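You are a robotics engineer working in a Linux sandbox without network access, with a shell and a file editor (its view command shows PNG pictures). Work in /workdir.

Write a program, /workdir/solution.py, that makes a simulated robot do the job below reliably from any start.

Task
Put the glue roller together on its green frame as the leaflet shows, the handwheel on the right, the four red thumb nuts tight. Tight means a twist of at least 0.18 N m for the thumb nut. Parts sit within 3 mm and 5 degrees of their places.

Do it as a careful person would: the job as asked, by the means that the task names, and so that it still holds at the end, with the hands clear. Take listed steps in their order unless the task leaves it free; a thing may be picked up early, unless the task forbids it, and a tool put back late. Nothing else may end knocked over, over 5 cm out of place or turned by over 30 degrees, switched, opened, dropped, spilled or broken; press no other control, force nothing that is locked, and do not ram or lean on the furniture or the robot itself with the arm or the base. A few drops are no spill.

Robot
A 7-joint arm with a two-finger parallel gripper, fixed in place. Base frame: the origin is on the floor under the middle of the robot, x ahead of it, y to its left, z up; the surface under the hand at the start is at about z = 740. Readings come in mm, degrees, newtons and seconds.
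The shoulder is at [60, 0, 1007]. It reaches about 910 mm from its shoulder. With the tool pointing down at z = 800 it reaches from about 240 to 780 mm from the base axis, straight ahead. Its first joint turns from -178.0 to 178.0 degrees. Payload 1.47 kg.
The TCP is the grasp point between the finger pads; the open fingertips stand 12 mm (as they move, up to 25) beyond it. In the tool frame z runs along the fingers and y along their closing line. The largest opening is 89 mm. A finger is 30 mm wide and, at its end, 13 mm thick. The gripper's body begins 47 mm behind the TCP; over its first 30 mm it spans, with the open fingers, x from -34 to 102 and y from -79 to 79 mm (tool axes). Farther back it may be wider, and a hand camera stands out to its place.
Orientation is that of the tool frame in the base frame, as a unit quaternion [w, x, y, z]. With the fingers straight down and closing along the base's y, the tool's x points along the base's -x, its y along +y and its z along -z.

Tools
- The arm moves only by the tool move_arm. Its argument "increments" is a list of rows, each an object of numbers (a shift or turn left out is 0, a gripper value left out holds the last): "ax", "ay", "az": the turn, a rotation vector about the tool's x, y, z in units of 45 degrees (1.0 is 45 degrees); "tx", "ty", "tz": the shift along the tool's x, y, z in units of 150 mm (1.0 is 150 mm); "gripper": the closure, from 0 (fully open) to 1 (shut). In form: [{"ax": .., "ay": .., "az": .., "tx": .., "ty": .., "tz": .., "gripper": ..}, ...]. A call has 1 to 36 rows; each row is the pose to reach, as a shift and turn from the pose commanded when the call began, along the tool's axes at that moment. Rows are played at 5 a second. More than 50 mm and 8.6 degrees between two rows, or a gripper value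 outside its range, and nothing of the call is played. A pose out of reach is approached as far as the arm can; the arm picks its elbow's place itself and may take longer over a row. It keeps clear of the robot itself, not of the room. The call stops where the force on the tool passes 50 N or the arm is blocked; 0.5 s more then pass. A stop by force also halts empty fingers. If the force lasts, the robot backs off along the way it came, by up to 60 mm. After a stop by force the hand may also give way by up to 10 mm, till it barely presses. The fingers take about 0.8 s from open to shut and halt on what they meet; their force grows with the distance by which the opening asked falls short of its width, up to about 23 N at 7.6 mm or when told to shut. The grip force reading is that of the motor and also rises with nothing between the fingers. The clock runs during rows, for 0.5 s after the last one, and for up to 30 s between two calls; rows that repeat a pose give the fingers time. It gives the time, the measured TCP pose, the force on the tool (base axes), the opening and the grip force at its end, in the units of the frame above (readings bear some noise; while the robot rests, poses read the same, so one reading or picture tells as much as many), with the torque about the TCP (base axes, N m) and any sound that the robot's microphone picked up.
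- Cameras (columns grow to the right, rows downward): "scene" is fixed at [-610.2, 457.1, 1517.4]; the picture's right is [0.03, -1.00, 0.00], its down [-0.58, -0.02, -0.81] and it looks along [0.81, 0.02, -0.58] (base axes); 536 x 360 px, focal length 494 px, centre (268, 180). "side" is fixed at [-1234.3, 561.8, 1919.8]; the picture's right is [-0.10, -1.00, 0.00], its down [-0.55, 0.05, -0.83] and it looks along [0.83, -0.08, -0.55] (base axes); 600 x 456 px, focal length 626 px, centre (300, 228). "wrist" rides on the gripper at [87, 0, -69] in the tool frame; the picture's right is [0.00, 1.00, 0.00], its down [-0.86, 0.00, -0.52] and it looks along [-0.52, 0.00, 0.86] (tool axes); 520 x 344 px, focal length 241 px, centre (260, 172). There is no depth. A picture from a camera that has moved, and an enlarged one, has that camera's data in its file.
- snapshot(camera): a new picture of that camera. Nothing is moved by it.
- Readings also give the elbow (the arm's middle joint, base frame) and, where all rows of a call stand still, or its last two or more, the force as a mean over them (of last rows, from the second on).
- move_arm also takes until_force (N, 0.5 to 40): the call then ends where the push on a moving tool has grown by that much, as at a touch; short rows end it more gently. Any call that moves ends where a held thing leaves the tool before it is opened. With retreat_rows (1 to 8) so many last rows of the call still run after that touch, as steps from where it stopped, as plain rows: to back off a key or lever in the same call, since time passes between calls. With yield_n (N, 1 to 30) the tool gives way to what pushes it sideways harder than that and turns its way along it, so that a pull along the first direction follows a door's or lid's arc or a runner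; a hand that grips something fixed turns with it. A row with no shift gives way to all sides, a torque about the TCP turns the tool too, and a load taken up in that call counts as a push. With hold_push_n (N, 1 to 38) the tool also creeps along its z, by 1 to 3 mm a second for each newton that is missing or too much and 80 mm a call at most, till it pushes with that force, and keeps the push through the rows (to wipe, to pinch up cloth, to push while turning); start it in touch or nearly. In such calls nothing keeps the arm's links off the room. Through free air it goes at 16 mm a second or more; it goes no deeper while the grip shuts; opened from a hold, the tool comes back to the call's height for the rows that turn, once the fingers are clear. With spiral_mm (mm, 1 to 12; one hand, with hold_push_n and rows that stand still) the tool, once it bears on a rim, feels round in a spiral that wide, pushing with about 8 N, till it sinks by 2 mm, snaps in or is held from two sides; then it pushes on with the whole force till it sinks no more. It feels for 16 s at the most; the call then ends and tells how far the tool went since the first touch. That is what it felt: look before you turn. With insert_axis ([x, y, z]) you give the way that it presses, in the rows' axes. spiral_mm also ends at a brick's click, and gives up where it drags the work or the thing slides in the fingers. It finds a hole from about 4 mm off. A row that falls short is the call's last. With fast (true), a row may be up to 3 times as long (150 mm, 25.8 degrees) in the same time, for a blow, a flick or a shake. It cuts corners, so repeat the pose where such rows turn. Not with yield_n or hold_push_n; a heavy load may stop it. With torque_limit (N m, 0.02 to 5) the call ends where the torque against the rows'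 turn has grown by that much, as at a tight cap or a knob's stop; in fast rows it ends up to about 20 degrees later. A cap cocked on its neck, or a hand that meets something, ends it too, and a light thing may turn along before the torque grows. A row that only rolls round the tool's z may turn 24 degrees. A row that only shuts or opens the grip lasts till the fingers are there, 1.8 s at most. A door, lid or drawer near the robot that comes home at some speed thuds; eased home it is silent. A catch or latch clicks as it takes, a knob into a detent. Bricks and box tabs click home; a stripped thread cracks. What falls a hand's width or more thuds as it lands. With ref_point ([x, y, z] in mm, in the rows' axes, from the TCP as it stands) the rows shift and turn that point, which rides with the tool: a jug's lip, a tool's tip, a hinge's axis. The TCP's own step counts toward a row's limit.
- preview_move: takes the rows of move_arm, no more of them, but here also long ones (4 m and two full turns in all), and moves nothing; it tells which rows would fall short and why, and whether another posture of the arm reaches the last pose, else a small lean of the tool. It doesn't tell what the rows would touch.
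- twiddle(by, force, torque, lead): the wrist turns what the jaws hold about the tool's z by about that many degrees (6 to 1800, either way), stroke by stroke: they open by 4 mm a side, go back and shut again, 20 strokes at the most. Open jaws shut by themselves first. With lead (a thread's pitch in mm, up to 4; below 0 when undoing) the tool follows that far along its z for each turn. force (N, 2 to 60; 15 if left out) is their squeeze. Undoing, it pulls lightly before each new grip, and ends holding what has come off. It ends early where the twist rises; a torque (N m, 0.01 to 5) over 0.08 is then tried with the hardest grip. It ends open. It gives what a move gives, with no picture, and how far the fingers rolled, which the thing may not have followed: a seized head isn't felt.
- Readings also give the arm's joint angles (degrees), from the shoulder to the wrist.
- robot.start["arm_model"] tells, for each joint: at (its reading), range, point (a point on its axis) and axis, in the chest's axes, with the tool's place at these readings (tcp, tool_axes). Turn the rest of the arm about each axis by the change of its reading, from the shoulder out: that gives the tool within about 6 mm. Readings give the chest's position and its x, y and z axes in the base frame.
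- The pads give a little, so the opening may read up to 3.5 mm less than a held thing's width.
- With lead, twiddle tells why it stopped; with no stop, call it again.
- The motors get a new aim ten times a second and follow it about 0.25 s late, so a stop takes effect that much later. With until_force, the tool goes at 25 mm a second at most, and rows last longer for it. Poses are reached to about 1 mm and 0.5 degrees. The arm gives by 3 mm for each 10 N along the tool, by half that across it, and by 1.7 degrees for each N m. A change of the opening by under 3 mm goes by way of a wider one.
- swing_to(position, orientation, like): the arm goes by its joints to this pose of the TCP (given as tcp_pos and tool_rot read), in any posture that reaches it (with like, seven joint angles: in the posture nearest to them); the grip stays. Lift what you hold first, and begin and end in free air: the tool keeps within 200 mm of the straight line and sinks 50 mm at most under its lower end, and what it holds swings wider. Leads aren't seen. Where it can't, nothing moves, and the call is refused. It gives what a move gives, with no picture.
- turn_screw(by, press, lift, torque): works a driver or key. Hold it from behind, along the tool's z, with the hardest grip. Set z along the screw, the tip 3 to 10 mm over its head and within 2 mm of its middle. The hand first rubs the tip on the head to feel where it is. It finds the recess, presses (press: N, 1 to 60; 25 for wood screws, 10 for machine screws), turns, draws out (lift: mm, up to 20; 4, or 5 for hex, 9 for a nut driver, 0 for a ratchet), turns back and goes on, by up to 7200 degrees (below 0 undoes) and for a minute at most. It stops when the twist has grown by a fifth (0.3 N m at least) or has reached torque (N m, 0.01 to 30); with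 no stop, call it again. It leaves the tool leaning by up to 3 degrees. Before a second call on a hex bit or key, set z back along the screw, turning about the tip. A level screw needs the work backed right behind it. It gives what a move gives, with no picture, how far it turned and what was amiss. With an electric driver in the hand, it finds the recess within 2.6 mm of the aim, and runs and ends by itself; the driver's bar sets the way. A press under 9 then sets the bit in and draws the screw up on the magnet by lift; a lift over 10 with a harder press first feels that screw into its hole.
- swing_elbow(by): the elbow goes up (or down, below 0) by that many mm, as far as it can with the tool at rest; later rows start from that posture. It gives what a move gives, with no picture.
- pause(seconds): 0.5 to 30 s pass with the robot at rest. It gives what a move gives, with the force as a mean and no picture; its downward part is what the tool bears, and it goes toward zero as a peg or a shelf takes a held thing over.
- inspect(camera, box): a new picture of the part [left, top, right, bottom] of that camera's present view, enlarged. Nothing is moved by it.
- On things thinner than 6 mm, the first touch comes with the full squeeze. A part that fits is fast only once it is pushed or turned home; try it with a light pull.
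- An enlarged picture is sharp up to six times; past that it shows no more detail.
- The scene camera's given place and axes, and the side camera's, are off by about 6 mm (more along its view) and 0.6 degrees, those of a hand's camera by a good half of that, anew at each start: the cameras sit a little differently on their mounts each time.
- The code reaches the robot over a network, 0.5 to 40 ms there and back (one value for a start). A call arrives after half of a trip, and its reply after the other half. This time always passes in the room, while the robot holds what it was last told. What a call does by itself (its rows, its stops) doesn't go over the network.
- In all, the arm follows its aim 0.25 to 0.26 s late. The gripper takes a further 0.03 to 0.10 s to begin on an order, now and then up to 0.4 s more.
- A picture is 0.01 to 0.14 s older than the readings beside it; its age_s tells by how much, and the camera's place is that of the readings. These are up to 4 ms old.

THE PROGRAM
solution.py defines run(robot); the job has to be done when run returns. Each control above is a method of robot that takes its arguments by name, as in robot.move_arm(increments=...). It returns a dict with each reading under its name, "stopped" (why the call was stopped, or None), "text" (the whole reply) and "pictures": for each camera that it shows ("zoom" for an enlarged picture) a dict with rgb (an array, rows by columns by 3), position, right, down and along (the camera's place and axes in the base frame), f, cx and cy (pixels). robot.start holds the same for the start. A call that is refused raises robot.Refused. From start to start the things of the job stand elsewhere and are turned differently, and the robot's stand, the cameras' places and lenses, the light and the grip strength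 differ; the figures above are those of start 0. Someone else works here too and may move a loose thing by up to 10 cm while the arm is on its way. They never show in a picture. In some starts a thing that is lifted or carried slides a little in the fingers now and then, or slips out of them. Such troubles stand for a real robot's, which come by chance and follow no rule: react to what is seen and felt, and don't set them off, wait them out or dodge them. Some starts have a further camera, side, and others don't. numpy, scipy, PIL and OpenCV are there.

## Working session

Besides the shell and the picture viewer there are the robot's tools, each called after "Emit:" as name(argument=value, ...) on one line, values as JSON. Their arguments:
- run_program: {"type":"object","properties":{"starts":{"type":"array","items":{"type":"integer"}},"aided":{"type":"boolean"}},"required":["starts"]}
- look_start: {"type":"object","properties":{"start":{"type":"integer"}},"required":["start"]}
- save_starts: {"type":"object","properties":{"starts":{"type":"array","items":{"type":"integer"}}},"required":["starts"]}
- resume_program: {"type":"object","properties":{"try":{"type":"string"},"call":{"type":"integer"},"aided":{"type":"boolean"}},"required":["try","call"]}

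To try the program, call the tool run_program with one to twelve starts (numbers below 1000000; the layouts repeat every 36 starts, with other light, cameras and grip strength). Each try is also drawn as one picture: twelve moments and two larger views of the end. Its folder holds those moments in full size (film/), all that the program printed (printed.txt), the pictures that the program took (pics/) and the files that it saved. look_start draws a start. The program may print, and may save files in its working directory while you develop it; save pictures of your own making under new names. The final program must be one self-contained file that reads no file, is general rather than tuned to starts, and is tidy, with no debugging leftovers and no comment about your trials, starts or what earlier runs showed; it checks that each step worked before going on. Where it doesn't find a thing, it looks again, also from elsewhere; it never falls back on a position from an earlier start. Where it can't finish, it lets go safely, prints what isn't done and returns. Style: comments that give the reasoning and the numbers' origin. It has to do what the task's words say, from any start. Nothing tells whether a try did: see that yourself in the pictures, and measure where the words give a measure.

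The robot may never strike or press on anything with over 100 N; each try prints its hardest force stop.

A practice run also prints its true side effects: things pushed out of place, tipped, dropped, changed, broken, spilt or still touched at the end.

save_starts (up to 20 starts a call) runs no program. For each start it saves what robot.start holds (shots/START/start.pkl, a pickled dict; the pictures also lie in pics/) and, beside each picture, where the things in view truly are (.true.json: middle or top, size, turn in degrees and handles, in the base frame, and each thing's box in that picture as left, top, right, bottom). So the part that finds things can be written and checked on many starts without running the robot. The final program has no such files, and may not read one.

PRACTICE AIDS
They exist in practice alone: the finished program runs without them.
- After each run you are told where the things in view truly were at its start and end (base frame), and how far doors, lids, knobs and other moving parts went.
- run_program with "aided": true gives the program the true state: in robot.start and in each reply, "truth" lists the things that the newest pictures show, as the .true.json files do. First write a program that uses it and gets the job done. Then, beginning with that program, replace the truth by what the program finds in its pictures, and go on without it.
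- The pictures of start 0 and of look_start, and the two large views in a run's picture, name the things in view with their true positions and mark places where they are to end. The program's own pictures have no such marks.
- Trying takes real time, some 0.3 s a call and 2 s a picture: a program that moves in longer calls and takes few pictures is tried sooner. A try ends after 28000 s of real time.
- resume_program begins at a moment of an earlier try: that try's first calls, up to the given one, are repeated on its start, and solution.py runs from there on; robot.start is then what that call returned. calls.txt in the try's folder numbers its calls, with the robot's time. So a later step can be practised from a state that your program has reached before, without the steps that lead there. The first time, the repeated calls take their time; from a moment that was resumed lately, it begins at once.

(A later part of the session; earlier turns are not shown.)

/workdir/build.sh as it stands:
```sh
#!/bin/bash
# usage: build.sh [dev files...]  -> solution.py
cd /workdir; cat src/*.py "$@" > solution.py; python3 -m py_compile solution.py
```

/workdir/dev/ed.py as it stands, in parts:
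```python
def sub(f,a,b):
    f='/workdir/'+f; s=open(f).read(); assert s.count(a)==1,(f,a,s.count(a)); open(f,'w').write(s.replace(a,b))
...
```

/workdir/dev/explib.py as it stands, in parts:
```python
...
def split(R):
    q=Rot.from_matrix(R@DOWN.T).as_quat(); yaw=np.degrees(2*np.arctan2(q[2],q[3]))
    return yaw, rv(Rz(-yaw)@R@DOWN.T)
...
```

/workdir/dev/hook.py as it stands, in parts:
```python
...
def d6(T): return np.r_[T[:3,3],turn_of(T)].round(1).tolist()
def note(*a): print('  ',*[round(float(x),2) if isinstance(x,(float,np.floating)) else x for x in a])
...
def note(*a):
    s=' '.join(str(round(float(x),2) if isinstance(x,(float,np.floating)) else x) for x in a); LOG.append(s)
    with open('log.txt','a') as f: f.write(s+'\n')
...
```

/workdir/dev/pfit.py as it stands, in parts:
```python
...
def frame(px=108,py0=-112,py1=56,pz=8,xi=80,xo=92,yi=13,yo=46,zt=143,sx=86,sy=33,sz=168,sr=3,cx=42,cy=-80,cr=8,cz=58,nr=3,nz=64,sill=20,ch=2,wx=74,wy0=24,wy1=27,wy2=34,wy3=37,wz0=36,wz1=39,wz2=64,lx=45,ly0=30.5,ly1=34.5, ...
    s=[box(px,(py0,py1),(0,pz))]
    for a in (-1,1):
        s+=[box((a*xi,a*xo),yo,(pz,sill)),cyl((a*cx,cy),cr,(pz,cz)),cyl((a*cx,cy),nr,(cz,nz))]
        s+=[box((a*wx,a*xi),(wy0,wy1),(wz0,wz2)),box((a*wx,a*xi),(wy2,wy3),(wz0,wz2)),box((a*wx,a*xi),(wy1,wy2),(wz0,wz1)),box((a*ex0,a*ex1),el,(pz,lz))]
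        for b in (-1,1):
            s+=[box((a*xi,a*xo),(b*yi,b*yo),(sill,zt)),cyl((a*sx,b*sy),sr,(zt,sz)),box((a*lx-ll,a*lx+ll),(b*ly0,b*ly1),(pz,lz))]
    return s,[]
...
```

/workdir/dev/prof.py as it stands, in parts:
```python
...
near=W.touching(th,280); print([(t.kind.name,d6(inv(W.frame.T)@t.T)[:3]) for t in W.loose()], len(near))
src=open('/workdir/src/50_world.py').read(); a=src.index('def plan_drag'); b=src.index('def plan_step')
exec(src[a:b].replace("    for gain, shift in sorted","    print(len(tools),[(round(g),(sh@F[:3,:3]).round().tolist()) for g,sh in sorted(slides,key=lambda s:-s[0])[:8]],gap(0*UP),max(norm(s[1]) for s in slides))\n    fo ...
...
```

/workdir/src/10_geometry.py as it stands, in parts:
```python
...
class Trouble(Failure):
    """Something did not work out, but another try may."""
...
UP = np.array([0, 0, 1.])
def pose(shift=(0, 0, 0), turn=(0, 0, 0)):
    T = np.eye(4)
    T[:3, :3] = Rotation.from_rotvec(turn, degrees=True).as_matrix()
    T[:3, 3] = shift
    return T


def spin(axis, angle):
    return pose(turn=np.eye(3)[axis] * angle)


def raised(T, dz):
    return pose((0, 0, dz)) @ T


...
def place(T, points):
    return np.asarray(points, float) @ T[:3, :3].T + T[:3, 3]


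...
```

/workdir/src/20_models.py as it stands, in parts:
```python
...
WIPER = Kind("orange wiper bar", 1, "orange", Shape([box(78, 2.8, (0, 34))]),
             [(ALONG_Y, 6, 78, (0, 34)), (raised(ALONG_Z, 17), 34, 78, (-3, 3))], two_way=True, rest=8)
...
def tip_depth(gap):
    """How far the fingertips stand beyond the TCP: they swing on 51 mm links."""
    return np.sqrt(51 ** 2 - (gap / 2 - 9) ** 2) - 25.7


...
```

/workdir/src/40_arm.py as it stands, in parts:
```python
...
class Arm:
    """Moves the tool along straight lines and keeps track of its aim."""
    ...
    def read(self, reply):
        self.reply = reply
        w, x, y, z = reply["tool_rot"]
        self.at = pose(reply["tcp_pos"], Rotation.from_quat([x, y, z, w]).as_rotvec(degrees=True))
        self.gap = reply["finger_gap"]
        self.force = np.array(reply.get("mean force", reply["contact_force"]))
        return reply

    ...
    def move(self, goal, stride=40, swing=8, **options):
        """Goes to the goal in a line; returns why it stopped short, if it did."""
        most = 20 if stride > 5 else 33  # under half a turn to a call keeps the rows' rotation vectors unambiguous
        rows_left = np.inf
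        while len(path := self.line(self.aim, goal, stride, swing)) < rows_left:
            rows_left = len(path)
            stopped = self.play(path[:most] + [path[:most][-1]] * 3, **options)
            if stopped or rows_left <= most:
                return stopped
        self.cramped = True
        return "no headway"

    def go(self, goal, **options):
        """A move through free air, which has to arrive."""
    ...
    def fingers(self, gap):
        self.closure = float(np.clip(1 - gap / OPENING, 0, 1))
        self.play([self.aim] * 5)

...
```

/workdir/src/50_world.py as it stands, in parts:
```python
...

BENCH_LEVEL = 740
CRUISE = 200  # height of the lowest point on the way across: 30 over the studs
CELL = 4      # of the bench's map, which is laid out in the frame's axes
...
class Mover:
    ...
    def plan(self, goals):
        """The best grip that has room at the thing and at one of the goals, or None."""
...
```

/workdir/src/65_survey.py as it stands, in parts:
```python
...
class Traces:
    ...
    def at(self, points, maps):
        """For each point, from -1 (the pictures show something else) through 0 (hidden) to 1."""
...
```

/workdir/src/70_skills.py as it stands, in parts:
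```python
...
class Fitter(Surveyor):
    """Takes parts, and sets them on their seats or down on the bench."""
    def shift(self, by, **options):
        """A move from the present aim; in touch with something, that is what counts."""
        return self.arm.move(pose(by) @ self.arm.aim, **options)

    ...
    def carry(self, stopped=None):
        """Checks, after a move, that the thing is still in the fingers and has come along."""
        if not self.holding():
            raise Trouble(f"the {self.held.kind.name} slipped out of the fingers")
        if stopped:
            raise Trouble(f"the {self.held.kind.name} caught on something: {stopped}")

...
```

```bash
cd /workdir && cat src/65_survey.py
```

```text
# ---------------------------------------------------------------- finding things

SCAN_HEIGHT = 450    # of the camera: the fingertips then pass 40 over the leaflet
SCAN_STEP = 133      # a third of an enlarged picture, so each place is seen from several sides
LEAFLET_SLOPE, LEAFLET_HEIGHT = 3.3, 295  # it leans back by 17 degrees
GONE, FOUND, GOOD = .25, .55, .8  # agreement with the pictures: true things reach 0.8 to 0.95


def green_spot(view):
    """The score and place of the greenest patch with bench about it, within reach."""
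    rgb = cv2.GaussianBlur(view.rgb, (0, 0), .8)
    spots = view.on_level(np.dstack(np.meshgrid(*map(np.arange, view.size))), BENCH_LEVEL + 50)
    reach = np.abs(norm(spots[..., :2], axis=2) - 620) < 330
    size = 70 * view.f / norm(view.eye - (400, 0, BENCH_LEVEL))
    green = colour_share(rgb, "green") * ramp(rgb.mean(-1), 105, 85) * reach
    score = cv2.GaussianBlur(green, (0, 0), size) * np.minimum(
        cv2.GaussianBlur(colour_share(rgb, "bench"), (0, 0), 2 * size), .3)
    best = np.unravel_index(score.argmax(), score.shape)
    return score[best], spots[best] - 50 * UP


def refine(kind, T, views, others, tilted=False):
    """The pose near T that fits the pictures best, and its agreement with them.
    A middling fit may have caught on a neighbour's edge, so it is tried from beside
    too. The thing keeps its height and tilt, unless freeing them fits better."""
    shape = kind.shape
    views = [v for v in views if v.shows(place(T, [*shape.corners, shape.middle])).any()]

    def attempt(start, spread):
        reaches = (12, 12, 10, 8, 8, 6) * (spread is TUMBLED) + (6, 4, 3, 2, 1.5, 1, 1)
        P = fit(shape, start, views, reaches, spread, others)
        return (agreement(kind, P, views, others) or 0) - (.03 if kind is FEED else .08) * (spread is TUMBLED), P

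    tries = [attempt(T, STANDING)]
    for shift in ((0, 6, 0), (0, -6, 0), (6, 0, 0), (-6, 0, 0)):
        if .4 < best_of(tries)[0] < GOOD:
            tries.append(attempt(T @ pose(shift), STANDING))
    flat = best_of(tries)[1]
    for dz, roll in ((0, 0), (-8, 0), (5, 18), (5, -18)) if tilted else ():
        if best_of(tries)[0] < GOOD or kind is FEED and not dz:  # it often lies aslant on other parts
            tries.append(attempt(raised(flat, dz) @ spin(0, roll), TUMBLED))
    return best_of(tries)


def candidates(world, kind, views):
    """The best fits of a kind to pictures from above, as (agreement, thing)."""
    others, found, tried = world.bodies(), [], []
    parts = world.bodies(*(t for t in world.things if not t.kind.handles and kind.handles))  # a part may lie on a rest
    likely = [g for view in views for g in guesses(kind, view, world.level, world.on_top, view.silhouettes(parts))]
    for _, T in sorted(likely, key=lambda g: -g[0]):
        guess = Thing(kind, T)
        good = [t.middle for match, t in found if match > GOOD]
        if len(good) >= world.lacks(kind) or len(tried) >= 2 * world.lacks(kind) + 4:
            break
        # A place gets up to three tries, from the guesses of different pictures.
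        if sum(norm(guess.middle - m) < 20 for m in tried + 3 * good) < 3 and not world.clashes(guess):
            tried.append(guess.middle)
            match, P = best_of([refine(kind, start, views, others, kind is FEED)
                                for start in (T, T @ spin(2, 180))[:1 + (kind is STEEL)]])
            found.append((match, Thing(kind, P)))
    return found


def search(world, views):
    """Adds the things that the world lacks and these pictures show standing.
    Large things go first, so that small ones aren't seen in their details."""
    for group in ([RUBBER, STEEL, TROUGH, FEED, WIPER], [BRIDGE, SPACER], [BRASS, BLACK, NUT]):
        found = [f for kind in group if world.lacks(kind) for f in candidates(world, kind, views)]
        for match, thing in sorted(found, key=lambda f: -f[0]):
            if match > FOUND and world.lacks(thing.kind) and not world.clashes(thing):
                world.things.append(thing)


def add_rests(world, views):
    """A wooden rest is mostly hidden by its parts, but it must be right under them."""
    for kind, rest in REST_UNDER.items():
        lying = [t.T for t in world.loose() if t.kind is kind and t.T[2, 3] > world.level + kind.rest - 3]
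        if lying:
            T = pose((*np.mean(lying, axis=0)[:2, 3], world.level), (0, 0, bearing(lying[0][:, 0])))
            world.things.append(Thing(rest, T))
    match, rest = best_of(candidates(world, FEED_REST, views))
    if match > FOUND:
        world.things.append(rest)


class Traces:
    """Where pictures show a kind's colour that nothing known accounts for.
    This finds a thing that has fallen, however and on whatever it lies."""

    def __init__(self, world, kind, views, but=None):
        self.world, self.kind, self.others, self.maps = world, kind, world.bodies(but), []
        known = [t for t in [world.frame] + world.things if t is not but]
        for view in views:
            rgb, pixels = cv2.GaussianBlur(view.rgb, (0, 0), 1), np.dstack(np.meshgrid(*map(np.arange, view.size)))
            depth = np.full(pixels.shape[:2], 1e6, np.float32)
            for shape, T in view.fingers + self.others:
                covered = view.silhouettes([(shape, T)]) > 0
                if covered.any():
                    rays = np.array_split(view.rays(pixels[covered]) @ T[:3, :3], covered.sum() // 5000 + 1)
                    hits = np.concatenate([shape.first_hit(place(inv(T), view.eye), some_rays) for some_rays in rays])
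                    depth[covered] = np.minimum(depth[covered], hits)
            # A colour proves nothing where a known thing, the leaflet or the floor may have it.
            on_top = world.on_top(view.on_level(pixels, world.level).reshape(-1, 3)).reshape(depth.shape)
            explained = np.where(on_top, colour_share(rgb, "bench"), depth > 1e5).astype(np.float32)
            for colour in {t.kind.colour for t in known}:
                covered = view.silhouettes([t.body for t in known if t.kind.colour == colour])
                explained = np.maximum(explained, covered * colour_share(rgb, colour))
            share = colour_share(rgb, kind.colour)
            self.maps.append((view, share * (2 - cv2.dilate(explained, np.ones((5, 5)))) - 1, depth))

    def at(self, points, maps):
        """For each point, from -1 (the pictures show something else) through 0 (hidden) to 1."""
        total, count = np.zeros(points.shape[:-1]), np.ones(points.shape[:-1])
        for view, paint, depth in maps:
            uv = view.project(points).round().astype(int)
            inside = np.clip(uv, 0, view.size - 1)
            col, row = np.moveaxis(inside, -1, 0)
            shown = (uv == inside).all(-1) & (norm(points - view.eye, axis=-1) < depth[row, col] + 1)
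            total += shown * paint[row, col]
            count += shown
        return np.where(points[..., 2] < self.world.level - 1, -1, total / count)

    def spots(self, most):
        """The strongest traces just above the bench or whatever stands on it."""
        world, grid = self.world, BENCH_GRID.reshape(-1, 3)
        F, heights = world.frame.T, np.zeros(BENCH_GRID.shape[:2])
        points = place(inv(F), np.vstack([t.skin for t in [world.frame] + world.things]))
        np.maximum.at(heights, cells(points), points[:, 2])
        levels = np.arange(4, heights.max() + 30, 8)
        i, k = np.nonzero(world.on_top(place(F, grid))[:, None] & (levels < maximum_filter(heights, 9).reshape(-1, 1) + 30))
        points = place(F, grid[i] + levels[k, None] * UP)
        field = np.zeros((len(grid), len(levels)), np.float32)
        field[i, k] = np.maximum(self.at(points, self.maps), 0)
        blur = (3 + np.median(self.kind.shape.high - self.kind.shape.low) / 6) / CELL
        scores = gaussian_filter(field.reshape(*heights.shape, -1), (blur, blur, .5)).reshape(field.shape)[i, k]
        found = []
        while len(found) < most and scores.max() > .06:
            found.append(points[scores.argmax()])
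            scores[norm((points - found[-1])[:, :2], axis=1) < self.kind.radius + 15] = 0
        return found

    def rough_poses(self, spot, maps, most):
        """Distinct poses near the spot that lie well within the traces: many
        random ones, each improved by ever smaller random steps."""
        kind, rng, tries = self.kind, np.random.default_rng(0), 12 * most
        points = rng.permutation(kind.shape.skin)[:70] - kind.shape.middle
        # The colour should fill the thing, and end a little way outside its box.
        half = (kind.shape.high - kind.shape.low) / 2 + 6
        outside = rng.uniform(-1, 1, (70, 3))
        outside[np.arange(70), np.arange(70) % 3] = rng.choice(SIDES, 70)
        points, weights = np.vstack([points, outside * half]), np.repeat([1 / 70, -.7 / 70], 70)
        turns, spots = Rotation.random(tries, rng).as_matrix(), spot + rng.normal(0, 8, (tries, 3))
        scores = np.full(tries, -2.)
        for size in np.geomspace(1, .08, 150):
            new_turns = Rotation.from_rotvec(rng.normal(0, .3 * size, (tries, 3))).as_matrix() @ turns
            new_spots = spots + rng.normal(0, (3 + kind.radius / 8) * size, (tries, 3))
            new = self.at(points @ new_turns.transpose(0, 2, 1) + new_spots[:, None], maps) @ weights
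            better = new > scores
            turns[better], spots[better], scores[better] = new_turns[better], new_spots[better], new[better]
        found = []
        for i in np.argsort(-scores):
            T = pose(spots[i], Rotation.from_matrix(turns[i]).as_rotvec(degrees=True)) @ pose(-kind.shape.middle)
            T = kind.rolled_upright(T)
            alike = np.array([place(T @ S, kind.shape.corners) for S in kind.symmetries])
            if all(norm(alike - place(P, kind.shape.corners), axis=2).mean(1).min() > 6 for P in found):
                found.append(T)
        return found[:most]

    def best_pose(self, spot, most, believed=None, benefit=1):
        """How much of the pictures the best pose near the spot explains, and that pose.
        Lying flat on the bench has the benefit of the doubt, and so has a believed pose."""
        kind, shape, others, level = self.kind, self.kind.shape, self.others, self.world.level
        maps = sorted((m for m in self.maps if m[0].shows(spot[None])[0]), key=lambda m: norm(m[0].eye - spot))[:4]
        views = [m[0] for m in maps]
        poses = [] if believed is None else [(believed, benefit)]
        for start in self.rough_poses(spot, maps, most):
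            T = kind.rolled_upright(fit(shape, start, views, (10, 8, 8, 6, 5, 4, 3, 2, 1.5, 1, 1), TUMBLED, others))
            poses.append((T, 1))
            flat = kind.squared(T)
            if norm(turn_of(inv(T) @ flat)) < 15 and abs(kind.lowest(T) - level) < 5:
                flat = raised(flat, level - kind.lowest(flat))
                poses.append((fit(shape, flat, views, (4, 3, 2, 1.5, 1, 1), STANDING, others), 1.05))
        scored = []
        for T, weight in poses:
            match = agreement(kind, T, views, others) or 0
            scored.append((weight * max(evidence(shape, T, views, others), 1) * match, T))
        return best_of(scored)


class Surveyor(Hand):
    """Builds up the world from pictures and keeps it up to date."""

    def survey(self):
        self.find_frame()
        views = self.scan()
        self.map_leaflet()
        if self.calibrate() < .55:
            raise Failure("the green frame does not match its pictures")
        remount(views, self.mount)
        self.world.bench[:] = False
        self.map_bench(views)
        self.map_leaflet()
        search(self.world, views)
        add_rests(self.world, views)

    def overhead(self, spot, heading):
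        """The pose that has the camera over the spot and looking down, shifted
        in or out as far as the arm needs to be at ease; None if that takes too much."""
        T = tool_pose((0, 0, 0), heading, (0, 28, 0))
        T[:3, 3] = spot + SCAN_HEIGHT * UP - (T @ CAMERA)[:3, 3]
        inward = (self.arm.shoulder - spot) * [1, 1, 0]
        for d in sorted(range(-200, 260, 20), key=abs):
            shifted = pose(inward / norm(inward) * d) @ T
            stretch, _, behind, _ = self.arm.posture(shifted)
            if self.arm.reaches(shifted) and stretch < .96 and behind < ELBOW_ROOM - 40:
                return shifted
        return None

    def find_frame(self):
        arm = self.arm
        arm.go(raised(arm.aim, max(0, BENCH_LEVEL + 360 - arm.aim[2, 3])))
        for _ in range(3):
            cameras = [name for name in self.robot.start["pictures"] if name != "wrist"]
            spots = [green_spot(View(self.robot.snapshot(camera=name)["pictures"][name])) for name in cameras]
            for score, spot in sorted(spots, key=lambda s: -s[0]):
                station = self.overhead(spot, bearing(arm.shoulder - spot))
                if score < .03 or station is None:
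                    continue
                arm.go(station)
                view = self.shoot(spot, 1)
                for _, T in guesses(FRAME, view, BENCH_LEVEL, lambda p: norm(p - spot[:2], axis=1) < 300,
                                    view.silhouettes([])):
                    match, T = refine(FRAME, T, [view], ())
                    if match > .3:
                        self.world = World(Thing(FRAME, T))
                        self.map_bench([view])
                        return
            # The arm itself may hide the frame: draw it in toward its base and look again.
            inward = pose((arm.shoulder - arm.aim[:3, 3]) * [.25, .25, 0]) @ arm.aim
            if arm.reaches(inward):
                arm.go(inward)
        raise Failure("the green frame is nowhere to be seen")

    def map_bench(self, views):
        """Marks where the bench's blue shows; its extent gives the top's edges."""
        world = self.world
        for view in views:
            uv = view.project(place(world.frame.T, BENCH_GRID))
            world.bench |= ((uv > 0) & (uv < view.size - 1)).all(-1) & (colour_share(view.sample(uv), "bench") > .5)
        solid = cv2.morphologyEx(world.bench.astype(np.uint8), cv2.MORPH_OPEN, np.ones((3, 3)))
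        columns, rows = solid.sum(0), solid.sum(1)
        xs, ys = BENCH_GRID[0, columns > columns.max() / 4, 0], BENCH_GRID[rows > rows.max() / 4, 0, 1]
        world.top = np.array([[xs.min(), xs.max()], [ys.min(), ys.max()]])
        # The bench may stand against a wall at its back and ends, 25 mm off.
        F = world.frame.T
        world.walls = [(sign * F[:3, axis], sign * (F[:3, axis] @ F[:3, 3] + world.top[axis, end]) + 22)
                       for axis, end, sign in ((0, 0, -1), (0, 1, 1), (1, 1, 1))]

    def scan(self, around=0, extent=np.inf):
        """Pictures of the bench from above, both ways from that x of the frame's."""
        world, views = self.world, []
        F = world.frame.T
        for way in SIDES:
            for x in itertools.count(around + SCAN_STEP * (way > 0), way * SCAN_STEP):
                (left, right), (near, far) = world.top
                if abs(x - around) > extent or not left < x + way * 20 < right:
                    break
                x = np.clip(x, left + 120, right - 120)
                station = self.overhead(place(F, (x, .65 * near + .35 * far, 0)), bearing(-F[:3, 1]))
                if station is None:
                    break
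                self.travel(station)
                self.open_wide()
                pair = [self.shoot(place(F, (x, near + share * (far - near), 0)), 2.2) for share in (.24, .78)]
                self.map_bench(pair)
                views += pair
        return views

    def map_leaflet(self):
        """The leaflet is what covers a long stretch of the bench's back."""
        xs, ys = BENCH_GRID[0, :, 0], BENCH_GRID[:, 0, 1]
        (left, right), (_, far) = self.world.top
        rows = np.flatnonzero(ys < far - 8)[::-1]
        front = median_filter(ys[rows][self.world.bench[rows].argmax(0)], 31)
        covered = binary_opening((front < far - 50) & (xs > left) & (xs < right), np.ones(40))
        self.world.leaflet = np.where(covered, front, 1e4)
        self.world.clutter = place(self.world.frame.T, np.reshape(
            [(x, y + z / LEAFLET_SLOPE, z) for x, y in zip(xs[covered], front[covered])
             for z in [*range(0, LEAFLET_HEIGHT, 6), LEAFLET_HEIGHT]], (-1, 3)))

    def calibrate(self):
        """Fits the frame, and with it the camera's true seat on the hand, to
        views from several sides. Views from near and far tell a shift of the
        camera from a turn. Returns how well the frame agrees with them."""
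        frame, views = self.world.frame, []
        toward = bearing(self.arm.shoulder - frame.middle)
        whole, left, right = (0, -15, 70), (-85, 0, 144), (85, 0, 144)
        far = [(whole, 0, 85, 330), (whole, -115, 55, 330), (whole, 0, 58, 330), (whole, 115, 55, 330)]
        near = [(right, 115, 60, 190), (left, 115, 60, 190), (left, -70, 60, 190), (right, -70, 60, 190)]
        for shots, rough in ((far, (24, 24, 20, 20, 16, 16, 12, 10)), (near, ())):
            for target, side, elevation, distance in shots:
                target = place(frame.T, target)
                options = [T for T in self.stations(target, elevation, distance, 0)
                           if self.world.space().free(self.boxes(), T, 15)]
                if options:
                    self.travel(min(options, key=lambda T: abs(wrap(heading_and_lean(T)[0] - toward - side))))
                    views.append(self.shoot(target, 1.5))
            tries = []
            # The camera may sit a centimetre off; from there the fit can catch on the wrong edges.
            for shift in 7 * np.vstack([np.zeros(3), np.eye(3), -np.eye(3)]):
                if best_of(tries)[0] < GOOD - .1:
                    remount(views, self.mount @ pose(shift))
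                    T, mount = fit(FRAME.shape, frame.T, views, rough + (8, 6, 5, 4, 3, 2, 2, 1.5, 1, 1),
                                   (20, 20, 10, .05, .05, 20), mount=self.mount @ pose(shift))
                    tries.append((agreement(FRAME, T, views) or 0, (T, mount)))
            match, (frame.T, self.mount) = best_of(tries)
            note('calibrated', match, len(tries), d6(self.mount), self.world.level)
        # The pictures tell the height to about 2 mm. Within that, the given one is the better.
        if abs(self.world.level - BENCH_LEVEL) < 3:
            frame.T, self.mount = fit(FRAME.shape, raised(frame.T, BENCH_LEVEL - self.world.level), views,
                                      (4, 3, 2, 1.5, 1, 1), (20, 20, .01, .05, .05, 20), mount=self.mount)
            note('levelled', agreement(FRAME, frame.T, views), d6(self.mount), self.world.level)
        return match

    def check_around(self, target):
        """Looks whether the loose things round one are still where they were."""
        world, view = self.world, self.shoot(target.middle, 1)
        gone = []
        for thing in world.loose(target):
            others = world.bodies(thing)
            if norm((thing.middle - target.middle)[:2]) < 200 and view.shows(thing.skin, others).mean() > .6:
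                shape = thing.kind.shape
                seen = fit(shape, thing.T, [view], (3, 2), (2, 2, .1, .1, .1, 2), others)
                match = agreement(thing.kind, seen, [view], others)
                if match is not None and match < GONE:
                    note('gone', thing.kind.name, match); keep(view, [thing.body], 'gone', others)
                    gone.append(thing)
        if gone:
            raise Lost(gone, f"the {gone[0].kind.name} is no longer where it was seen")

    def examine(self, thing, least=GOOD - .1):
        """Measures where a thing lies from close by, from above and at a slant."""
        world, kind, others = self.world, thing.kind, self.world.bodies(thing)
        points = np.vstack([thing.skin + d for d in ring((0, 0), 12, 4) @ np.eye(3)[:2]]) if thing.strayed else thing.skin
        views = [self.look_at(points, 85, thing)]
        views.append(self.look_at(points, 58, thing, views))
        match, T = refine(kind, thing.T, views, others, tilted=True)
        if thing.strayed or match < GOOD:
            views.append(self.look_at(points, 55, thing, views))
            record('stray', self, thing, views)
            _, T = Traces(world, kind, views, thing).best_pose(
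                thing.middle, 30, refine(kind, T, views, others)[1], 1.05 if thing.strayed else 1.25)
            match = agreement(kind, T, views, others) or 0
        note('examined', kind.name, d6(inv(thing.T) @ T), match, len(views), d6(inv(world.frame.T) @ T), kind.turns(T)); keep(views[1], [(thing.kind.shape, T)], 'examine', others)
        if match < least:
            raise Lost([thing], f"the {kind.name} is not where it was seen")
        thing.T = raised(T, max(world.level - kind.lowest(T), 0))
        thing.examined, thing.strayed = True, False
        if kind is FEED:  # small parts may peep out from under it
            search(world, views[:1])

    def find(self, kinds, near, fallen=True):
        """Looks for things of these kinds round a spot, then all over the bench, then again
        from other places: each time for standing ones first, then for any trace of their colour."""
        world, x = self.world, place(inv(self.world.frame.T), near)[0]
        allowed = {kind: world.lacks(kind) - n for kind, n in Counter(kinds).items()}
        rounds = (x, SCAN_STEP + 1, 1, GOOD - .1), (x, np.inf, 2, GOOD - .1), (x + SCAN_STEP / 2, np.inf, 4, FOUND)
        for around, extent, looks, least in rounds[:2 + fallen]:
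            views, known = self.scan(around, extent), list(world.things)
            record('scan', self, kinds, views)
            search(world, views)
            for thing in world.loose(*known) if fallen else ():
                self.confirm(thing, least)
            for kind, n in allowed.items():
                if fallen and world.lacks(kind) > n:
                    traces = Traces(world, kind, views)
                    suspects = sorted((traces.best_pose(spot, 8) for spot in traces.spots(6)), key=lambda s: -s[0])
                    note('suspects', [(round(m), d6(inv(world.frame.T) @ T)[:3]) for m, T in suspects])
                    for _, T in suspects[:looks]:
                        if world.lacks(kind) > n:
                            world.things.append(Thing(kind, T))
                            self.confirm(world.things[-1], least)
            if all(world.lacks(kind) <= n for kind, n in allowed.items()):
                return

    def confirm(self, thing, least):
        """Keeps a supposed thing in the world only if a close look bears it out."""
        thing.strayed = True
        try:
            self.examine(thing, least)
        except Lost:
            return self.world.things.remove(thing)
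        for other in self.world.touching(thing, 3):  # it may have pushed these
            other.examined, other.strayed = False, True
```

```bash
cd /workdir && python3 - <<'EOF'
exec(open('dev/ed.py').read())
sub('src/40_arm.py','''        self.cramped = True
        raise Trouble("the arm fell short of a pose")''','''        self.cramped = norm(self.force) < 8
        raise Trouble("the arm fell short of a pose")''')
sub('src/50_world.py','BENCH_LEVEL = 740\n','BENCH_LEVEL = 740  # as the task gives it; the survey checks it\n')
EOF
cat dev/ptest.py; cat dev/off.py | head -30; ./build.sh dev/hook.py; (time timeout 500 python3 dev/ptest.py "range(0,18)" > /tmp/p1.txt 2>&1 &  time timeout 500 python3 dev/ptest.py "range(18,36)" > /tmp/p2.txt 2>&1; wait); cut -c1-200 /tmp/p1.txt /tmp/p2.txt
```

```text
exec(open('/workdir/dev/off.py').read())
class R: pass
for s in eval(sys.argv[1]):
    r=R(); r.start=pickle.load(open(f'shots/{s}/start.pkl','rb')); arm=Arm(r)
    F=frame_of(allT[s]); W=true_world(allT[s],F); out=[]; t0=time.time()
    W.leaflet[(BENCH_GRID[0,:,0]>-575)&(BENCH_GRID[0,:,0]<-140)]=158; W.top=np.array([[-620,620],[-160,270.]])
    for t in W.loose():
        if t.kind is FEED and t.T[2,3]>742: t.T[2,3]=757.5
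    for st in STEPS:
        if not [t for t in W.loose() if t.kind is st.kind]: continue
        for k in range(5):
            t=time.time()
            try: p,final=plan_step(arm,W,st)
            except Trouble as e:
                th=[t for t in W.loose() if t.kind is st.kind][0]; out.append(f'FAIL {st.kind.name[:5]} at {place(inv(F),th.middle)[:2].round()}'); th.T=F@pose(st.seat); th.home=True; break
            th=p.thing; T=th.T@p.grip.T; T2=p.goal@p.grip.T
            if not final or p.cost>30 or len(sys.argv)>2: out.append(f"{st.kind.name[:5]}:{'seat' if final else 'park '+th.kind.name[:5]} {place(inv(F),th.middle)[:2].round().astype(int)}->{place(inv(F),p.goal[:3,3])[:2].round().astype(int)} c{p.cost:.0f} p{p.play} w{p.grip.width:.0f} l{np.degrees(np.arccos(min(1,-T[2,2]))):.0f} {time.time()-t:.0f}s")
            th.T=p.goal; th.aside=True
            if final: th.home=True; break
        else: out.append('LOOP')
    print(s,f'{time.time()-t0:.0f}s',' | '.join(out),flush=True)
import sys,glob,pickle,time; sys.path.insert(0,'/workdir/dev')
from mont import mont
for f in sorted(glob.glob('/workdir/src/*.py')): exec(compile(open(f).read(),f,'exec'))
np.set_printoptions(suppress=True,precision=2,linewidth=170)
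KINDS={k.name:k for k in [BRASS,TROUGH,STEEL,FEED,WIPER,SPACER,RUBBER,BLACK,BRIDGE,NUT]}
allT=pickle.load(open('/workdir/dev/allT.pkl','rb'))
def true_pose(t):
    k=KINDS[t['name']]; return pose(t['centre'],(0,0,t['yaw']))@pose(-k.shape.middle)
def overlay(view,items,scale=1.5,others=(),raw=False):
    im=cv2.resize(np.clip(view.rgb/view.balance,0,255).astype('uint8'),None,fx=scale,fy=scale,interpolation=cv2.INTER_CUBIC)
    for sh,T in items:
        P=place(T,sh.points[sh.edges_seen(place(inv(T),view.eye),900)]); P=P[view.shows(P,others)]
        for q in (view.project(P)+.5)*scale-.5: cv2.circle(im,(int(round(q[0]*8)),int(round(q[1]*8))),5,(255,0,255),-1,cv2.LINE_AA,3)
    return im
def mkview(p,mount=np.eye(4)): return View(p,mount,(fingers_shape(round(p['gap'])),p['at']))
WOODEN_RESTS=[CRADLE,REST_UNDER[WIPER],REST_UNDER[BRIDGE],FEED_REST]
def true_world(truth,F):
    W=World(Thing(FRAME,F))
    for t in truth:
        if t['name'] in KINDS: W.things.append(Thing(KINDS[t['name']],true_pose(t)))
    for k,p in zip([0,0,1,2,3],[(-280,-80),(-280,5),(0,120),(360,100),(400,-45)]): W.things.append(Thing(WOODEN_RESTS[k],F@pose((*p,0))))
    W.clutter=place(F,[(x,158+z*.305,z) for x in range(-575,-140,5) for z in range(0,295,5)])
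    W.walls=[(F[:3,1],F[:3,1]@F[:3,3]+295),(F[:3,0],F[:3,0]@F[:3,3]+726)]
    W.top=np.array([[-620,620],[-160,270.]]); W.leaflet[(BENCH_GRID[0,:,0]>-575)&(BENCH_GRID[0,:,0]<-140)]=158
    W.bench=W.on_top(place(F,BENCH_GRID.reshape(-1,3))).reshape(W.bench.shape); W.bench[cells(place(inv(F),W.space().points))]=False
    return W
def frame_of(truth):
    w=[t for t in truth if t['name']=='orange wiper bar'][0]
    return pose([*w['centre'][:2],740],(0,0,w['yaw']))@pose((0,-120,0))
def load_scan(d):
0 43s black:park black [-44  79]->[240  44] c13 p3.5 w34 l30 9s
1 11s 
2 20s black:park black [19 81]->[180  32] c11 p5 w34 l0 8s | thumb:park thumb [155 -44]->[192  32] c8 p8 w26 l0 1s | thumb:park thumb [ 19 237]->[192  32] c13 p8 w26 l30 1s
3 12s 
4 13s 
5 11s 
6 12s 
7 35s brass:park brass [ -78 -132]->[192  56] c14 p3.5 w20 l0 8s | glue :park glue  [-262  104]->[216  80] c6 p8 w2 l0 6s
8 11s thumb:park thumb [147  47]->[492  92] c9 p5 w26 l0 1s
9 11s 
10 11s 
11 24s brass:park brass [247 218]->[300 -16] c9 p8 w20 l30 6s | glue :park glue  [-368   90]->[ 528 -100] c17 p3.5 w2 l30 4s | thumb:park thumb [128  90]->[288  -4] c8 p8 w26 l0 1s | thumb:park thumb 
12 17s brass:park brass [ 57 228]->[300 -16] c26 p8 w34 l40 5s
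13 19s brass:seat [139 -91]->[-85   0] c31 p5 w20 l10 5s | brass:park brass [192 213]->[228 116] c5 p8 w34 l0 6s
14 13s 
15 14s feed :park feed  [216 217]->[264  -4] c14 p5 w11 l10 1s | thumb:park thumb [156   3]->[240  20] c8 p8 w26 l0 1s | thumb:park thumb [104 225]->[240  20] c11 p8 w26 l10 0s
16 18s glue :park glue  [-228   80]->[504 140] c9 p5 w2 l10 5s
17 11s 
18 32s 
19 23s brass:park brass [ 55 205]->[-468  -28] c9 p5 w34 l20 12s
20 18s 
21 13s glue :park glue  [-203   99]->[-480  -16] c5 p8 w2 l0 4s
22 25s brass:seat [323 204]->[85  0] c35 p2 w20 l10 4s | steel:park white [128  -6]->[-468   -4] c5 p8 w34 l10 10s | thumb:park thumb [126  50]->[-468   32] c14 p3.5 w26 l10 3s
23 10s 
24 15s glue :park glue  [-268  108]->[264  44] c5 p8 w2 l0 4s
25 16s glue :park glue  [-247   82]->[312 -40] c9 p5 w58 l20 3s | thumb:park thumb [165 196]->[192  20] c9 p8 w26 l10 0s
26 26s brass:park brass [199 220]->[312 -16] c10 p8 w34 l30 6s | glue :park glue  [ 11 201]->[264  80] c8 p8 w2 l20 5s | thumb:park thumb [165 142]->[312  -4] c7 p8 w26 l0 0s
27 15s black:seat [ -33 -130]->[-85   0] c38 p8 w34 l10 5s | thumb:park thumb [ 22 230]->[228 116] c10 p5 w26 l0 0s
28 13s brass:seat [117  95]->[85  0] c33 p5 w20 l40 4s | thumb:park thumb [159   5]->[240 140] c8 p8 w26 l0 1s
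29 25s brass:park brass [-122  107]->[156 104] c15 p5 w34 l40 7s | thumb:park thumb [142 -33]->[156 104] c11 p8 w26 l10 2s
30 22s brass:seat [342 226]->[85  0] c53 p8 w20 l50 1s | black:park black [13 89]->[132 128] c8 p5 w34 l10 7s
31 16s brass:park brass [188 191]->[264   8] c8 p8 w20 l20 4s | thumb:park thumb [149  42]->[264   8] c8 p8 w26 l0 1s
32 14s thumb:park thumb [144 -18]->[288 -28] c11 p8 w26 l10 2s
33 20s glue :park glue  [-277   85]->[528 104] c11 p5 w2 l10 4s | thumb:park thumb [-21 181]->[492 116] c8 p8 w26 l0 0s
34 20s black:park black [  21 -149]->[492  80] c7 p8 w34 l0 4s
35 33s brass:park brass [221 224]->[204 116] c7 p8 w20 l10 8s | glue :park glue  [-261   83]->[216 104] c10 p5 w2 l10 5s | thumb:park thumb [148  20]->[192 104] c10 p8 w26 l10 2s | thumb:park thumb [1
real	5m11.125s
user	5m2.597s
sys	0m3.487s

real	5m59.945s
user	10m54.681s
sys	0m7.389s
```

```bash
cd /workdir && cat > dev/wdrop.py <<'EOF'

# dev only: topple the wiper beside its stand
_take=Fitter.take; DROPS=Counter()
def _take2(self,plan):
    _take(self,plan)
    k=plan.thing.kind
    if k is not WIPER or DROPS[k] or os.getcwd().split('start')[-1] not in TOPPLE: return
    DROPS[k]+=1; F=self.world.frame.T
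    P=F@pose((0,69,1))@spin(2,180*(plan.thing.T[:3,0]@F[:3,0]<0))
    self.arm.go(raised(P,60)@inv(self.hold)); self.arm.move(P@inv(self.hold),stride=3,until_force=4)
    note('DROP',k.name,d6(inv(self.world.frame.T)@self.arm.at@self.hold),d6(self.hold))
    self.arm.fingers(self.width+30)
    tip=place(self.arm.at,(0,0,tip_depth(self.width+30)))[2]-self.world.level
    self.shift((26-tip)*UP,stride=3); self.shift(F[:3,1]*42,stride=3,until_force=8)
    self.shift(80*UP); self.arm.fingers(0); self.carry()
Fitter.take=_take2
TOPPLE=('109','117')
EOF
cat >> dev/hook.py <<'EOF'
_sw=Arm.swing_to
def _sw2(self,T):
    note('swing from',self.reply['joint angles'],self.at[:3,3]); _sw(self,T); note('swung to',self.reply['joint angles'],self.at[:3,3],T[:3,3],self.reply['stopped'])
Arm.swing_to=_sw2
EOF
./build.sh dev/hook.py dev/wdrop.py
```

```text
(no output)
```

Emit:
run_program(starts=[108,109,111,113,116,117,118,120,121,122,124,132], aided=true)

```text
start 108: the simulator could not run this start; take another

start 109: the simulator could not run this start; take another

start 111: the simulator could not run this start; take another

start 113: the simulator could not run this start; take another

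start 116: the simulator could not run this start; take another

start 117: the simulator could not run this start; take another

start 118: the simulator could not run this start; take another

start 120: the simulator could not run this start; take another

start 121: the simulator could not run this start; take another

start 122: the simulator could not run this start; take another

start 124: the simulator could not run this start; take another

start 132: the simulator could not run this start; take another
```

```bash
cd /workdir; uptime; free -m; ls runs | tail -15; df -h /workdir /tmp | cat; du -sh runs; ps aux --sort=-%mem | head -8 | cut -c1-200
```

```text
 22:03:05 up 55 min,  0 users,  load average: 1.14, 1.25, 0.70
               total        used        free      shared  buff/cache   available
Mem:            3987         331        3554          13         319        3655
Swap:              0           0           0
022_start87
022_start92
022_start94
022_start96
022_start98
023_start107
023_start112
023_start53
023_start63
023_start74
023_start84
023_start96
023_start98
024_start107
025_start107
Filesystem      Size  Used Avail Use% Mounted on
/dev/vda        252G  2.3G   79G   3% /
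/dev/vda        252G  2.3G   79G   3% /
755M	runs
USER       PID %CPU %MEM    VSZ   RSS TTY      STAT START   TIME COMMAND
root         1  0.3  0.2  63016 11852 ?        S<Ll 21:07   0:11 /process_api --firecracker-init --addr 0.0.0.0:2024 --max-ws-buffer-size 32768 --block-local-connections --log-vsock-port 5002 --contro
agent     1016  0.0  0.1   5776  4748 ?        Ss   21:09   0:00 bash /dev/fd/3
agent     1912  0.0  0.1   7112  4196 ?        R    22:03   0:00 ps aux --sort=-%mem
agent     1914  0.0  0.0   7696  3392 ?        S    22:03   0:00 cut -c1-200
agent     1913  0.0  0.0   7696  3276 ?        S    22:03   0:00 head -8
agent     1901  0.0  0.0   5776  3000 ?        S    22:03   0:00 bash /dev/fd/3
```

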